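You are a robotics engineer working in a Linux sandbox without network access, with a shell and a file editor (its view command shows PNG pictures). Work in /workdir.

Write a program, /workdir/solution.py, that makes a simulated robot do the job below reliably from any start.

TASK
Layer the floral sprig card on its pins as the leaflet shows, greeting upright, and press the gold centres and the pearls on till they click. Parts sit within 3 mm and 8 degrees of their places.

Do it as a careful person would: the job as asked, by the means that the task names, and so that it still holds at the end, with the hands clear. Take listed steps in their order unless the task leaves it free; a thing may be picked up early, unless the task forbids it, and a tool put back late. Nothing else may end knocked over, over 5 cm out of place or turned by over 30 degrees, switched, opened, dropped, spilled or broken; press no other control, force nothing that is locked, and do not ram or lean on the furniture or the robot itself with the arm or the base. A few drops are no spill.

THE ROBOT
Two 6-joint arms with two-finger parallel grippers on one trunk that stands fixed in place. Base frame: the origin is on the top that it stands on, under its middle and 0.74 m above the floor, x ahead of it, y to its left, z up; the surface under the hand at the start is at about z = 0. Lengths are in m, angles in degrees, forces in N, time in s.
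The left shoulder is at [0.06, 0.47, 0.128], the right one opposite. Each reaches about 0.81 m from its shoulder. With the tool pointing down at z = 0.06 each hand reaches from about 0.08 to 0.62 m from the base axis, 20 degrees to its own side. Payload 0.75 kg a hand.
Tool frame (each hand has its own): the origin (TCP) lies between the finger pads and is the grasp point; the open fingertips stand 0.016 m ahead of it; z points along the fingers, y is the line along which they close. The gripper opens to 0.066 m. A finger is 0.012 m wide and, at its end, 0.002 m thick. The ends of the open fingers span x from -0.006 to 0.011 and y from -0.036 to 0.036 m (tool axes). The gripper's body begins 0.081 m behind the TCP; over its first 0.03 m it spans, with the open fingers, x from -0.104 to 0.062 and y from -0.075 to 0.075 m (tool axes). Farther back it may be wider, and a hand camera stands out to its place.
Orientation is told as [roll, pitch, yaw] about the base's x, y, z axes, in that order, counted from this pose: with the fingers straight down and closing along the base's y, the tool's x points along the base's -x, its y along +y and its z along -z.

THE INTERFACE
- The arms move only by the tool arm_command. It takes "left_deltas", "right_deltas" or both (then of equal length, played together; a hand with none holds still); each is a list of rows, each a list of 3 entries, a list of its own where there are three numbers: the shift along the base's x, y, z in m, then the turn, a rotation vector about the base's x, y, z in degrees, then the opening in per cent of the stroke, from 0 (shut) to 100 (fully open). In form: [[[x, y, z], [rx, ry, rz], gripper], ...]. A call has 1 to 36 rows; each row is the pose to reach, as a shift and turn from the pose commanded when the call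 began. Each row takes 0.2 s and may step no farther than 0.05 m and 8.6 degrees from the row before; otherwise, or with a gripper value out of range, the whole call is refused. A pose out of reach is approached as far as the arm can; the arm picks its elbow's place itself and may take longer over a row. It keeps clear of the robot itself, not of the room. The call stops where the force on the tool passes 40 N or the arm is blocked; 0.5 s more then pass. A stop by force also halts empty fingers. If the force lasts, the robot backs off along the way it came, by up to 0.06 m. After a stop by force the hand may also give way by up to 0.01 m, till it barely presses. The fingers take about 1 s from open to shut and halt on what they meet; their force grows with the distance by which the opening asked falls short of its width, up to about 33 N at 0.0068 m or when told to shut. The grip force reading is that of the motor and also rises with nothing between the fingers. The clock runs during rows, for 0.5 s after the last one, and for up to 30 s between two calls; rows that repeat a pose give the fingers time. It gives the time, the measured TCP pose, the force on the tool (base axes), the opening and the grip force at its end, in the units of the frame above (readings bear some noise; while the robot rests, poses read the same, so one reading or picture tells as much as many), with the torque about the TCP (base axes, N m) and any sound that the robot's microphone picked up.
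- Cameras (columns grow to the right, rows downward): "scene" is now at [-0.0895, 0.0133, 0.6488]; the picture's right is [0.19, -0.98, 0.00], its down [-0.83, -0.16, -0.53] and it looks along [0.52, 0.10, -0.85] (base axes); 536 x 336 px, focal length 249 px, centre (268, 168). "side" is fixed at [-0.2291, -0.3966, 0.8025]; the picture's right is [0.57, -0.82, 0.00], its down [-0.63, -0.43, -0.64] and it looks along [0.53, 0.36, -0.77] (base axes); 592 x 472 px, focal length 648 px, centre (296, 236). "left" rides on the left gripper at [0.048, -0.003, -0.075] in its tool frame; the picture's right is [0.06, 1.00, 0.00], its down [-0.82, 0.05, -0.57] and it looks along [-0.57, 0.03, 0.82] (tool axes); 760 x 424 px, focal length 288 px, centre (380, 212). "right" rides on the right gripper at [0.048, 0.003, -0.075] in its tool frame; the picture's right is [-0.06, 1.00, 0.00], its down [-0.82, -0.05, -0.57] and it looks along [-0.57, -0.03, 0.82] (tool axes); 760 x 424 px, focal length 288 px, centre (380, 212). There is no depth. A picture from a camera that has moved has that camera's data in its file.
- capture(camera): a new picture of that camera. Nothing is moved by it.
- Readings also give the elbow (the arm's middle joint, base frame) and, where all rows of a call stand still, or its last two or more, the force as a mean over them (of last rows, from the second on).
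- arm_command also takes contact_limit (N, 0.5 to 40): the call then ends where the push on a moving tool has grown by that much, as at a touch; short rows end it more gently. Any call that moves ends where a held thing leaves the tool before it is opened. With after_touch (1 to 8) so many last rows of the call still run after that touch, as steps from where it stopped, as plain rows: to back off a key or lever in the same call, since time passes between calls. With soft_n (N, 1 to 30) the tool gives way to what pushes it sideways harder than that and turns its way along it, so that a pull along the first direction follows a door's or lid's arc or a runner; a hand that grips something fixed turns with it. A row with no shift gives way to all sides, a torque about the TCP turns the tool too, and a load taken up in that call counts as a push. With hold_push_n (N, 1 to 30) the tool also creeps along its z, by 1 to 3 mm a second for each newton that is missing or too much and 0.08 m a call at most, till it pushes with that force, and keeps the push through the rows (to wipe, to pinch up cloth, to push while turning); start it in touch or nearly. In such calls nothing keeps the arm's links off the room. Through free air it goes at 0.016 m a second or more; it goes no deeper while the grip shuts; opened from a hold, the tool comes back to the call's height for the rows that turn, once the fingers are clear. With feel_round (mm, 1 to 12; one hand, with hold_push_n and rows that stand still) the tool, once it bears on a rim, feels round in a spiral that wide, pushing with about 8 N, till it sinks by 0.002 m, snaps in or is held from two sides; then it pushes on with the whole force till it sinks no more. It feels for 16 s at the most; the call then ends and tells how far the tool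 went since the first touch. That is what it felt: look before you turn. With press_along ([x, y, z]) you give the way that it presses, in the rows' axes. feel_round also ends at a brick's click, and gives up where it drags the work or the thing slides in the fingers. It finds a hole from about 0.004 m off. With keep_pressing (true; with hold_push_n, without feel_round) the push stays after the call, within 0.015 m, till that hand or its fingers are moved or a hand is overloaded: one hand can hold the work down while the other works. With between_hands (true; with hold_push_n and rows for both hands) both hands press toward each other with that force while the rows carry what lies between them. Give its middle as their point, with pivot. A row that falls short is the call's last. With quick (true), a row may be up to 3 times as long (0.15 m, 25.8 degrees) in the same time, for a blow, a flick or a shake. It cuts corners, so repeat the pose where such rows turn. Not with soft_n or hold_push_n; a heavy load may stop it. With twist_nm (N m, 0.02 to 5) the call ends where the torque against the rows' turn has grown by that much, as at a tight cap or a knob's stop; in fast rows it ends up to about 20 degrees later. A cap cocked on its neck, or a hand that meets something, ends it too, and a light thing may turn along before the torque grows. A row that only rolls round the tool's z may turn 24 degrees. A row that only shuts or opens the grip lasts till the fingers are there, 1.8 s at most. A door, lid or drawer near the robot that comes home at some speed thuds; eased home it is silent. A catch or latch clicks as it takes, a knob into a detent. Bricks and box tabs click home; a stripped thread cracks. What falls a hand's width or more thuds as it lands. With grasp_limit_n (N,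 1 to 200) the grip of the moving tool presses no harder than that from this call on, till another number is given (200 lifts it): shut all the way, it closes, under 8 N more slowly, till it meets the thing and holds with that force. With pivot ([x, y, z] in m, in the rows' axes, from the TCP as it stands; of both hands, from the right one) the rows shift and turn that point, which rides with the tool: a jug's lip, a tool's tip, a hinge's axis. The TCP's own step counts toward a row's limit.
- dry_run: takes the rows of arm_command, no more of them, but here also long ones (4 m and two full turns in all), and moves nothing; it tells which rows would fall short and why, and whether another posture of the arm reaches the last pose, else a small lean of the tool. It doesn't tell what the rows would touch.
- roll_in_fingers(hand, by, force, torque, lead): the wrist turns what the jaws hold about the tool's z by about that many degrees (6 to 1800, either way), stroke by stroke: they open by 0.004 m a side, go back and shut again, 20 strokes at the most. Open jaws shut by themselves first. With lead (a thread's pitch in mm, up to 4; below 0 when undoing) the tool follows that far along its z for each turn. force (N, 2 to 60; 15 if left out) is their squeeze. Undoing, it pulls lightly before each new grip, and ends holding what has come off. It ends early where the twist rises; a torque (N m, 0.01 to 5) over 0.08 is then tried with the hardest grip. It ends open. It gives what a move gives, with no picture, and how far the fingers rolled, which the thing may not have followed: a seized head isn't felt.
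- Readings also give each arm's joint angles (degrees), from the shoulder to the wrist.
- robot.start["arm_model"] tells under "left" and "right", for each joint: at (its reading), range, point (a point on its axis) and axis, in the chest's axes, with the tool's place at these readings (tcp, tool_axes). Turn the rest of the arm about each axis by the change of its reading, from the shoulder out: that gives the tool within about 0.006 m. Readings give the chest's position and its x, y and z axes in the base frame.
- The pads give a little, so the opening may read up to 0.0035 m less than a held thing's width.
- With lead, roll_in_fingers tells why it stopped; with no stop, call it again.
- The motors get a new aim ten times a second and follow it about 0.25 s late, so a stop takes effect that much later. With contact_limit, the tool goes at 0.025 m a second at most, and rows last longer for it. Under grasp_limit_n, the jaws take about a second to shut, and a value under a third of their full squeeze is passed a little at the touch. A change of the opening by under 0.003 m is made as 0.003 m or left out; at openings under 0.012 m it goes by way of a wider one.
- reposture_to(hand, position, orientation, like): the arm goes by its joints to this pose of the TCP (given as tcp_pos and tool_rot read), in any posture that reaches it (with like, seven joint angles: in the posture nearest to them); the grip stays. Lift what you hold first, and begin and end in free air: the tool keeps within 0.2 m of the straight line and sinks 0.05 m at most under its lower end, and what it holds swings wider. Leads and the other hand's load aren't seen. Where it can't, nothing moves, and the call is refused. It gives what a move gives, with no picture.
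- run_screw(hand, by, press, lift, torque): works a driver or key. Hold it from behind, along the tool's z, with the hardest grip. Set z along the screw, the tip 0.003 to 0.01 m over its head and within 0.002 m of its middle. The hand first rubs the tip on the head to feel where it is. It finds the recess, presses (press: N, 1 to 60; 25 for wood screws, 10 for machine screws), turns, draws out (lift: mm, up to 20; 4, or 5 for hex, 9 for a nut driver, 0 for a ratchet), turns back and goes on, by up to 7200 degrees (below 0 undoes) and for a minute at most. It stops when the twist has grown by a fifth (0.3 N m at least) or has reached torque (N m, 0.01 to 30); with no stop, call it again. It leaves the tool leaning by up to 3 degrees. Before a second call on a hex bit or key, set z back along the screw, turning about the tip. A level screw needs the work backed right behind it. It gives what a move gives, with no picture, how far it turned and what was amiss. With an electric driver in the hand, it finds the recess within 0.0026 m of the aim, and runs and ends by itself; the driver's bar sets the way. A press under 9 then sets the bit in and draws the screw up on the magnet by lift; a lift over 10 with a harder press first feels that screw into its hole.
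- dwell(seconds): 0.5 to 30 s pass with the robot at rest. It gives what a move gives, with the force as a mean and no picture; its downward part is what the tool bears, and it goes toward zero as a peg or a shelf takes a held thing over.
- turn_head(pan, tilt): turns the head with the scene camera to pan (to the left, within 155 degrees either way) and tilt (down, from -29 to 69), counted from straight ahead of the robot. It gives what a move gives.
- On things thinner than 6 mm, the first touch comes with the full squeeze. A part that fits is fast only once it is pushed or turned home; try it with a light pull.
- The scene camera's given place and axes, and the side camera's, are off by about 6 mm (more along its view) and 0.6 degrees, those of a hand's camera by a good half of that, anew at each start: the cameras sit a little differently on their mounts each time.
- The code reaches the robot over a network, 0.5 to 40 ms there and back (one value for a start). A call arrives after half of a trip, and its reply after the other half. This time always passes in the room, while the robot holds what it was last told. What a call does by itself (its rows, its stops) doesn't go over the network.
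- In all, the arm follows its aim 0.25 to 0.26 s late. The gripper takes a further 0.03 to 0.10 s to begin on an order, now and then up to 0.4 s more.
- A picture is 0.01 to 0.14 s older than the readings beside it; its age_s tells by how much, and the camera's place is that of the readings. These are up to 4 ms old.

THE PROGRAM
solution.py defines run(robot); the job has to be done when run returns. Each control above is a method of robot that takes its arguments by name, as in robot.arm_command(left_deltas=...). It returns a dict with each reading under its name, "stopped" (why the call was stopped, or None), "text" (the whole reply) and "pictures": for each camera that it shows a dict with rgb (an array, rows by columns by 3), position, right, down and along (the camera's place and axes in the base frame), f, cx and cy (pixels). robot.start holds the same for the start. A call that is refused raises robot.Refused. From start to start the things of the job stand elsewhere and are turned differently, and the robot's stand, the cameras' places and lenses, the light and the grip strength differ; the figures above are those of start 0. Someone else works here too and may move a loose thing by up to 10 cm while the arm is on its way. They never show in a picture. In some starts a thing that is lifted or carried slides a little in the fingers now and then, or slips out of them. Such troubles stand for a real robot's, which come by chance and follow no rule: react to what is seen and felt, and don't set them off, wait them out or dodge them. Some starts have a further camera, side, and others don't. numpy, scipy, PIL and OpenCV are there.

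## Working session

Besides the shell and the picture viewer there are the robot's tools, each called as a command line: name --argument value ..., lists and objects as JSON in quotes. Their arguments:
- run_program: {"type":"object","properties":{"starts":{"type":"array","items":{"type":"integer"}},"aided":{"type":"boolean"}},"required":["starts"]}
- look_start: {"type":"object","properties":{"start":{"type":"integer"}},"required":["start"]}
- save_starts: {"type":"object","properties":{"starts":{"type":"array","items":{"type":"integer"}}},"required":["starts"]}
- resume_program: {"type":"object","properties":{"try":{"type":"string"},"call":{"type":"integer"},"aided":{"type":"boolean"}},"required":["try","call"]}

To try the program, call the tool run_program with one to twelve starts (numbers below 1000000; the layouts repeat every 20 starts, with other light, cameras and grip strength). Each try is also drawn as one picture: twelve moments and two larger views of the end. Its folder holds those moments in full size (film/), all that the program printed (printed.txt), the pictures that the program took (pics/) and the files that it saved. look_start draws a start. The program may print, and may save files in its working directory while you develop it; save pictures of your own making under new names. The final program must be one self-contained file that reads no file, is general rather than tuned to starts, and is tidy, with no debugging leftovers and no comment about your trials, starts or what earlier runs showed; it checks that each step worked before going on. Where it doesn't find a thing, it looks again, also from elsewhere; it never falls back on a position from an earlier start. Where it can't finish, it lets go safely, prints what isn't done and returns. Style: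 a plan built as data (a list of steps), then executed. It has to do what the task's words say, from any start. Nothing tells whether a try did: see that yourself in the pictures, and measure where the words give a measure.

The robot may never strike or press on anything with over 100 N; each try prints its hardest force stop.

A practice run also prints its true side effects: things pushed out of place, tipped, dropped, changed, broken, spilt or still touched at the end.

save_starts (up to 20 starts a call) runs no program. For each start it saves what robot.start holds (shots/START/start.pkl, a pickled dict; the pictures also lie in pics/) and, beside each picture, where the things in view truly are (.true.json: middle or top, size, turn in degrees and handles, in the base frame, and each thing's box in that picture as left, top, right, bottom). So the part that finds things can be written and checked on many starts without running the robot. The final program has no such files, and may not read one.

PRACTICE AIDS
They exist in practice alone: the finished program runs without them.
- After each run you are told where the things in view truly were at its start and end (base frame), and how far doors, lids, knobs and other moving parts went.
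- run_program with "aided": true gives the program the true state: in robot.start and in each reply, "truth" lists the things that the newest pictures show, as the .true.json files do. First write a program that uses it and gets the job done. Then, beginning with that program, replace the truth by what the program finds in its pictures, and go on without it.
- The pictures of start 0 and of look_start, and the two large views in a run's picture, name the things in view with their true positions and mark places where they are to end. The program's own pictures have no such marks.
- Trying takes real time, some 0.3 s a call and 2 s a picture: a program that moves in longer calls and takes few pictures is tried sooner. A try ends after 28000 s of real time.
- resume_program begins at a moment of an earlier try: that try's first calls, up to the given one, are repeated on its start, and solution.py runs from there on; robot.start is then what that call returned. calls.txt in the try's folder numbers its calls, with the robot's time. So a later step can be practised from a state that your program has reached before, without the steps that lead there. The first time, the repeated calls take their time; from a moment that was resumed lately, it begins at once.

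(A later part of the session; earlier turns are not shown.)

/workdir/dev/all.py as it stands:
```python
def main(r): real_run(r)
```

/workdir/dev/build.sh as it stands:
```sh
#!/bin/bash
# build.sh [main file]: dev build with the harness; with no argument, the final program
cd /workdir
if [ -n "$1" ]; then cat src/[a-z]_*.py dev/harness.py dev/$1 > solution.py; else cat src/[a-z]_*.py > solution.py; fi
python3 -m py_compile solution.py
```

View /workdir/runs/037_start48/film.png

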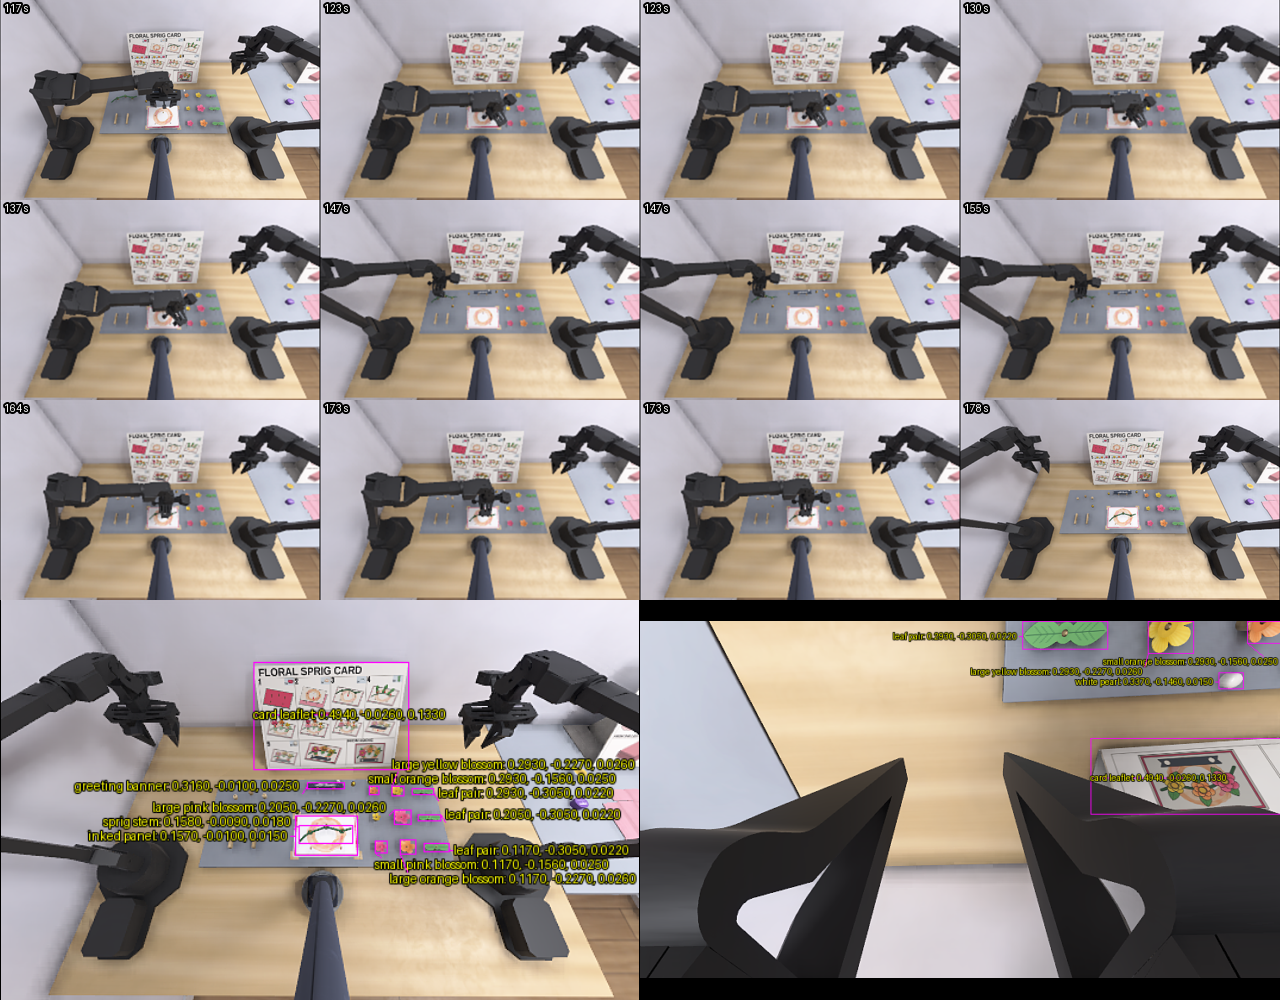

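```bash
cd /workdir; cat dev/sq2.py; for r in 033 034 035; do echo == $r; grep -vE "^  look|^  settle|examine" runs/${r}_start37/log.txt | cut -c1-170 | head -70; done; grep -n -B6 -A4 crack runs/030_start37/log.txt | cut -c1-200
```

```text
OUT = []
def sweep(a, force, opening):
    w = opening + HOLD.squeeze; out = []
    for f, s in PLANS:
        stop = ''
        try: a.send([a.eased()] * 4, w - s, grasp_limit_n=f)
        except Trouble: stop = 'S'
        h = a.robot.last.get('heard'); out.append(f'{stop}{w - a.opening:.1f},{a.pinch:.0f}' + (str(h) if h else ''))
    OUT.append(' '.join(out))
    try: a.fingers(w + 10)
    except Trouble: pass
    a.travel(raised(a.hand, 30)); a.fingers(60)
    raise Trouble('x')
Arm.squeeze = sweep
_cg = choose_grasp
def choose_grasp(b, s, t):
    arm, g, w = _cg(b, s, t); return arm, g @ VAR, w
def var(name):
    k, v = name[0], float(name[1:])
    return pose(np.eye(3)['xyz'.index(k)] * v) if k in 'xyz' else pose(rot=turn(*np.eye(3)['rlw'.index(k)] * v * DEG))
def main(r):
    global HOLD, PLANS, VAR, NAME
    b, steps = resume(r, '030_start37', 211)
    for k, PLANS, names in SERIES:
        s = steps[k]; HOLD = s.hold; t = part_for(b, s); OUT.clear()
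        for NAME in names.split():
            VAR = var(NAME)
            try: pick(b, s, t)
            except Trouble as e: pass
            if OUT and 'crack' in OUT[-1]: break
        builtins.print(t.name, ' | '.join(OUT))
SERIES = [(3, [(1.5, 3.5)] * 4 + [(4, 3.5)], 'x0 ' * 20), (3, [(12, 3.5)] * 2, 'x0 ' * 15)]
== 033
 grasp small pink right at [144.6 -40.8  21. ] yaw -54 lean 0 width 31.4
 grasp small pink right at [144.4 -40.7  21. ] yaw -54 lean 0 width 31.4
 grasp small pink right at [144.2 -40.7  21. ] yaw -54 lean 0 width 31.4
   call 248 ['stopped in row 3 (right hand): the held thing left the tool; the commanded pose is now the measured one']
   call 249 ['stopped in row 1 (right hand): the held thing left the tool; the commanded pose is now the measured one']
 grasp small pink right at [144.2 -40.4  21. ] yaw -54 lean 0 width 31.4
 grasp small pink right at [144.  -40.1  21. ] yaw -54 lean 0 width 31.4
 grasp small pink right at [143.6 -40.5  21. ] yaw -55 lean 0 width 31.4
   call 286 ['heard: crack']
 grasp small pink right at [143.9 -41.2  21. ] yaw -54 lean 0 width 31.4
   call 298 ['stopped in row 3 (right hand): the held thing left the tool; the commanded pose is now the measured one']
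 grasp small pink right at [144.1 -41.1  21. ] yaw -54 lean 0 width 31.4
 grasp small pink right at [144.1 -40.9  21. ] yaw -54 lean 0 width 31.4
 grasp small pink right at [144.  -40.8  21. ] yaw -54 lean 0 width 31.4
 grasp small pink right at [144.2 -40.6  21. ] yaw -55 lean 0 width 31.4
 grasp small pink right at [144.5 -40.3  21. ] yaw -54 lean 0 width 31.4
 grasp small pink right at [144.8 -40.1  21. ] yaw -54 lean 0 width 31.4
 grasp small pink right at [145.1 -40.2  21. ] yaw -54 lean 0 width 31.4
 grasp small pink right at [145.2 -39.8  21. ] yaw -55 lean 0 width 31.4
 grasp small pink right at [145.2 -39.7  21. ] yaw -55 lean 0 width 31.4
 grasp large yellow right at [215.9 135.2  21. ] yaw -54 lean 0 width 33.2
 grasp large yellow right at [215.7 135.2  21. ] yaw -54 lean 0 width 33.2
 grasp large yellow right at [215.5 135.   21. ] yaw -54 lean 0 width 33.2
 grasp large yellow right at [215.5 134.9  21. ] yaw -54 lean 0 width 33.2
 grasp large yellow right at [216.1 134.9  21. ] yaw -53 lean 0 width 33.2
 grasp large yellow right at [215.9 134.8  21. ] yaw -53 lean 0 width 33.2
 grasp large yellow right at [216.2 135.2  21. ] yaw -52 lean 0 width 33.2
 grasp large yellow right at [216.3 135.4  21. ] yaw -52 lean 0 width 33.2
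calls 510 pics 48 real 345 cpu 11
== 034
 grasp large yellow right at [215.9 135.2  21. ] yaw -54 lean 0 width 33.2
 grasp large yellow right at [215.8 135.2  21. ] yaw -54 lean 0 width 33.2
 grasp large yellow right at [216.5 135.3  21. ] yaw -54 lean 0 width 33.2
 grasp large yellow right at [216.4 135.5  21. ] yaw -54 lean 0 width 33.2
 grasp large yellow right at [216.5 135.2  21. ] yaw -54 lean 0 width 33.2
 grasp large yellow right at [216.2 135.4  21. ] yaw -54 lean 0 width 33.2
 grasp large yellow right at [216.3 135.5  21. ] yaw -44 lean 0 width 33.2
 grasp large yellow right at [215.7 134.8  21. ] yaw -46 lean 0 width 33.2
 grasp large yellow right at [215.7 134.5  21. ] yaw -46 lean 0 width 33.2
 grasp large yellow right at [215.7 134.9  21. ] yaw -51 lean 0 width 33.2
 grasp large yellow right at [215.6 134.5  21. ] yaw -51 lean 0 width 33.2
 grasp large yellow right at [215.3 134.7  21. ] yaw -52 lean 0 width 33.2
 grasp large yellow right at [214.9 134.9  21. ] yaw -51 lean 0 width 33.2
 grasp large yellow right at [215.2 135.   21. ] yaw -51 lean 0 width 33.2
 grasp large yellow right at [215.1 134.9  21. ] yaw -51 lean 0 width 33.2
 grasp large yellow right at [215.2 135.   21. ] yaw -51 lean 0 width 33.2
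 grasp large yellow right at [215.5 135.4  21. ] yaw -51 lean 0 width 33.2
 grasp large yellow right at [215.4 134.9  21. ] yaw -50 lean 0 width 33.2
 grasp large pink right at [215.8  47.4  21. ] yaw -18 lean 0 width 43.5
   call 427 ['stopped in row 4 (right hand): the held thing left the tool; the commanded pose is now the measured one']
 grasp large pink right at [215.6  47.4  21. ] yaw -18 lean 0 width 43.5
   call 442 ['stopped in row 1 (right hand): the held thing left the tool; the commanded pose is now the measured one']
 grasp large pink right at [215.7  47.5  21. ] yaw -18 lean 0 width 43.5
   call 453 ['stopped in row 4 (right hand): the held thing left the tool; the commanded pose is now the measured one']
 grasp large pink right at [215.7  47.   21. ] yaw -17 lean 0 width 43.5
   call 467 ['stopped in row 1 (right hand): the held thing left the tool; the commanded pose is now the measured one']
 grasp large pink right at [215.6  46.5  21. ] yaw -19 lean 0 width 43.5
   call 480 ['stopped in row 4 (right hand): the held thing left the tool; the commanded pose is now the measured one']
 grasp large pink right at [215.2  46.8  21. ] yaw -18 lean 0 width 43.5
   call 493 ['stopped in row 2 (right hand): the held thing left the tool; the commanded pose is now the measured one']
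 grasp large pink right at [215.5  46.4  21. ] yaw -25 lean 0 width 43.5
   call 505 ['stopped in row 1 (right hand): the held thing left the tool; the commanded pose is now the measured one']
 grasp large pink right at [215.9  46.8  21. ] yaw -26 lean 0 width 43.5
   call 517 ['stopped in row 4 (right hand): the held thing left the tool; the commanded pose is now the measured one']
   call 518 ['stopped in row 3 (right hand): the held thing left the tool; the commanded pose is now the measured one']
 grasp large pink right at [215.7  47.2  21. ] yaw -25 lean 0 width 43.5
   call 530 ['stopped in row 4 (right hand): the held thing left the tool; the commanded pose is now the measured one']
 grasp large pink right at [215.7  47.2  21. ] yaw -25 lean 0 width 43.5
   call 544 ['stopped in row 3 (right hand): the held thing left the tool; the commanded pose is now the measured one']
 grasp large pink right at [215.6  48.   21. ] yaw -25 lean 0 width 43.5
   call 557 ['stopped in row 4 (right hand): the held thing left the tool; the commanded pose is now the measured one']
 grasp large pink right at [215.3  47.7  21. ] yaw -26 lean 0 width 43.5
   call 570 ['stopped in row 4 (right hand): the held thing left the tool; the commanded pose is now the measured one']
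 grasp large pink right at [214.8  47.1  21. ] yaw -26 lean 0 width 43.5
   call 583 ['stopped in row 4 (right hand): the held thing left the tool; the commanded pose is now the measured one']
 grasp large pink right at [215.   47.1  21. ] yaw -27 lean 0 width 43.5
   call 596 ['stopped in row 4 (right hand): the held thing left the tool; the commanded pose is now the measured one']
 grasp large pink right at [215.   47.1  21. ] yaw -28 lean 0 width 43.5
   call 608 ['stopped in row 4 (right hand): the held thing left the tool; the commanded pose is now the measured one']
 grasp large pink right at [214.8  47.2  21. ] yaw -28 lean 0 width 43.5
   call 620 ['stopped in row 4 (right hand): the held thing left the tool; the commanded pose is now the measured one']
 grasp large pink right at [214.8  47.   21. ] yaw -28 lean 0 width 43.5
   call 633 ['stopped in row 4 (right hand): the held thing left the tool; the commanded pose is now the measured one']
 grasp large pink right at [214.9  47.   21. ] yaw -29 lean 0 width 43.5
   call 645 ['stopped in row 4 (right hand): the held thing left the tool; the commanded pose is now the measured one']
 grasp small orange right at [144.8 135.4  21. ] yaw -54 lean 0 width 27.2
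 grasp small orange right at [144.7 135.3  21. ] yaw -54 lean 0 width 27.2
 grasp small orange right at [144.3 134.9  21. ] yaw -54 lean 0 width 27.2
 grasp small orange right at [144.3 134.9  21. ] yaw -56 lean 0 width 27.2
 grasp small orange right at [144.1 135.   21. ] yaw -55 lean 0 width 27.2
 grasp small orange right at [144.1 134.9  21. ] yaw -56 lean 0 width 27.2
 grasp small orange right at [144.2 135.6  21. ] yaw -53 lean 0 width 27.2
 grasp small orange right at [143.9 135.6  21. ] yaw -52 lean 0 width 27.2
 grasp small orange right at [143.9 135.5  21. ] yaw -50 lean 0 width 27.2
 grasp small orange right at [143.8 135.5  21. ] yaw -48 lean 0 width 27.2
 grasp small orange right at [144.6 134.7  21. ] yaw -40 lean 0 width 27.2
 grasp small orange right at [144.9 134.6  21. ] yaw -40 lean 0 width 27.2
 grasp small orange right at [144.6 134.7  21. ] yaw -41 lean 0 width 27.2
 grasp small orange right at [144.3 134.7  21. ] yaw -41 lean 0 width 27.2
 grasp small orange right at [144.7 134.6  21. ] yaw -41 lean 0 width 27.2
== 035
 grasp small pink right at [144.6 -40.8  21. ] yaw -54 lean 0 width 31.4
 grasp small pink right at [144.4 -40.7  21. ] yaw -54 lean 0 width 31.4
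 grasp small pink right at [144.7 -40.6  21. ] yaw -54 lean 0 width 31.4
 grasp small pink right at [144.7 -41.   21. ] yaw -53 lean 0 width 31.4
 grasp small pink right at [145.1 -40.8  21. ] yaw -53 lean 0 width 31.4
 grasp small pink right at [145.2 -40.8  21. ] yaw -52 lean 0 width 31.4
 grasp small pink right at [145.2 -41.2  21. ] yaw -52 lean 0 width 31.4
 grasp small pink right at [144.4 -41.5  21. ] yaw -52 lean 0 width 31.4
 grasp small pink right at [144.5 -41.5  21. ] yaw -52 lean 0 width 31.4
 grasp small pink right at [144.8 -41.3  21. ] yaw -52 lean 0 width 31.4
 grasp small pink right at [144.3 -41.2  21. ] yaw -52 lean 0 width 31.4
 grasp small pink right at [144.7 -41.3  21. ] yaw -52 lean 0 width 31.4
 grasp small pink right at [144.9 -41.1  21. ] yaw -52 lean 0 width 31.4
 grasp small pink right at [144.7 -41.3  21. ] yaw -52 lean 0 width 31.4
 grasp small pink right at [145.  -40.9  21. ] yaw -52 lean 0 width 31.4
 grasp small pink right at [145.2 -40.8  21. ] yaw -52 lean 0 width 31.4
   call 439 ['heard: crack', 'stopped in row 4 (right hand): the held thing left the tool; the commanded pose is now the measured one']
 grasp small pink right at [145.2 -40.7  21. ] yaw -53 lean 0 width 31.4
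Traceback (most recent call last):
  File "solution.py", line 2010, in run
    try: main(r)
         ~~~~^^^
  File "solution.py", line 2042, in main
    try: pick(b, s, t)
         ~~~~^^^^^^^^^
  File "solution.py", line 1530, in pick
    arm, grasp, width = choose_grasp(bench, step, thing)
                        ~~~~~~~~~~~~^^^^^^^^^^^^^^^^^^^^
  File "solution.py", line 2031, in choose_grasp
    arm, g, w = _cg(b, s, t); return arm, g @ VAR, w
                ~~~^^^^^^^^^
  File "solution.py", line 1979, in choose_grasp
    out = _choose_grasp(b, s, t); print(' grasp', t.name, out[0].side, 'at', t.pose[:3, 3].round(1), 'yaw', round(heading(t.pose @ out[1] @ pose(rot=np.diag([1, -1, -1]))
  File "solution.py", line 1479, in choose_grasp
    here, there = (obstacles_round(bench, thing, where) for where in (thing.pose, release))
    ^^^^^^^^^^^
  File "solution.py", line 1479, in <genexpr>
    here, there = (obstacles_round(bench, thing, where) for where in (thing.pose, release))
                   ~~~~~~~~~~~~~~~^^^^^^^^^^^^^^^^^^^^^
  File "solution.py", line 1470, in obstacles_round
    return points[np.linalg.norm((points - where[:3, 3])[:, :2], axis=1) > 8]
                                           ~~~~~^^^^^^^
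TypeError: 'NoneType' object is not subscriptable

calls 448 pics 33 real 360 cpu 8
202- grasp small pink right at [144.6 -40.7  21. ] yaw -18 lean 0 width 31.4
203-  look 77 call 313 r at [144. -40.  59.] innov [-0.39  0.12 -0.15] hits 868 / 1085
204-   examine small pink True 62 65 moved [-0.  0.  0.] to [144.5 -40.6  21. ] [0. 0. 0.]
205-  look 78 call 316 r at [145. -38.  30.] innov [0.13 0.21 0.12] hits 742 / 926
206-  settle True xy [1.6 0.2] z [-5.5 -0.1] rot [0.4 0.3 0.1] F [ 2. -1.  3.]
207-  settle True xy [0.2] z [-0.1] rot [0.4 0.3 0.1] F [ 2. -1.  3.]
208:   call 319 ['heard: crack', 'stopped in row 3 (right hand): the held thing left the tool; the commanded pose is now the measured one']
209-  squeezed (12, 27.889820408407722) opening 27.9 pinch 0.1
210-  settle True xy [0.  0.6] z [8.  1.3] rot [-0.1 -0.5  0.1] F [-2.  1. -8.]
211-  look 79 call 323 r at [144. -39.  55.] innov [-0.06 -0.2   0.03] hits 690 / 930 grip [-0.65  0.9   3.45] is [142.63 -39.74  51.27] [ 0.3  1.  -0.2] 11 72
212-small pink (pink pin): it is not in the fingers
```

```bash
cd /workdir; for d in runs/030_start*; do grep -h -A9 -E "grasp (small pink|large yellow)" $d/log.txt | grep -E "grasp|squeezed|call [0-9]+ \[" | cut -c1-90 | tr '\n' '|' | sed 's/  */ /g'; echo; done
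```

```text
 grasp large yellow right at [215.9 135.1 21. ] yaw -54 lean 0 width 33.2| squeezed (12, 28.2054510462226) opening 29.6 pinch 8.9| grasp small pink right at [144.6 -40.7 21. ] yaw -18 lean 0 width 31.4| call 319 ['heard: crack', 'stopped in row 3 (right hand): the held thing left the tool;| squeezed (12, 27.889820408407722) opening 27.9 pinch 0.1|
 grasp large yellow right at [216.3 135.1 21. ] yaw -54 lean 0 width 33.2| squeezed (12, 28.2054510462226) opening 30.0 pinch 7.6| grasp small pink right at [145. -40.7 21. ] yaw -18 lean 0 width 31.4| squeezed (12, 27.889820408407722) opening 29.1 pinch 3.8|
 grasp large yellow right at [216.1 135.2 21. ] yaw -54 lean 0 width 33.2| squeezed (12, 28.2054510462226) opening 30.2 pinch 8.6| grasp small pink right at [144.6 -40.7 21. ] yaw -18 lean 0 width 31.4| squeezed (12, 27.889820408407722) opening 28.7 pinch 5.8|
 grasp large yellow right at [216.1 135. 21. ] yaw -54 lean 0 width 33.2| squeezed (12, 28.2054510462226) opening 29.8 pinch 9.0| grasp small pink right at [144.9 -40.8 21. ] yaw -18 lean 0 width 31.4| squeezed (12, 27.889820408407722) opening 28.4 pinch 5.5|
 grasp large yellow right at [215.9 135.3 21. ] yaw -54 lean 0 width 33.2| squeezed (12, 28.2054510462226) opening 30.1 pinch 7.5| grasp small pink right at [145. -40.6 21. ] yaw -18 lean 0 width 31.4| squeezed (12, 27.889820408407722) opening 28.8 pinch 4.3|
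 grasp large yellow right at [215.8 134.8 21. ] yaw -54 lean 0 width 33.2| squeezed (12, 28.2054510462226) opening 30.2 pinch 8.6| grasp small pink left at [144.8 -40.7 21. ] yaw -162 lean 18 width 31.4| squeezed (12, 27.889820408407722) opening 29.1 pinch 4.4|
 grasp large yellow right at [215.8 135.2 21. ] yaw -54 lean 0 width 33.2| squeezed (12, 28.2054510462226) opening 29.9 pinch 10.3| grasp small pink right at [144.7 -40.6 21. ] yaw -18 lean 0 width 31.4| squeezed (12, 27.889820408407722) opening 28.5 pinch 6.3|
 grasp large yellow right at [216.3 135.1 21. ] yaw -54 lean 0 width 33.2| squeezed (12, 28.2054510462226) opening 29.9 pinch 8.9| grasp small pink right at [145. -40.8 21. ] yaw -54 lean 12 width 31.4| squeezed (12, 27.889820408407722) opening 28.8 pinch 4.8|
 grasp large yellow right at [216. 135.2 21. ] yaw -54 lean 0 width 33.2| squeezed (12, 28.2054510462226) opening 30.0 pinch 7.4| grasp small pink right at [144.8 -40.6 21. ] yaw -54 lean 6 width 31.4| squeezed (12, 27.889820408407722) opening 28.6 pinch 4.8|
 grasp large yellow right at [215.6 135.1 21. ] yaw -54 lean 0 width 33.2| squeezed (12, 28.2054510462226) opening 29.8 pinch 8.9| grasp small pink right at [144.4 -40.7 21. ] yaw -18 lean 0 width 31.4| squeezed (12, 27.889820408407722) opening 28.2 pinch 5.5|
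 grasp large yellow right at [216. 135.1 21. ] yaw -54 lean 0 width 33.2| squeezed (12, 28.2054510462226) opening 30.2 pinch 8.8| grasp small pink left at [144.9 -40.8 21. ] yaw -162 lean 18 width 31.4| squeezed (12, 27.889820408407722) opening 28.7 pinch 5.6|
```

```bash
cd /workdir; dev/build.sh all.py
```

```text
(no output)
```

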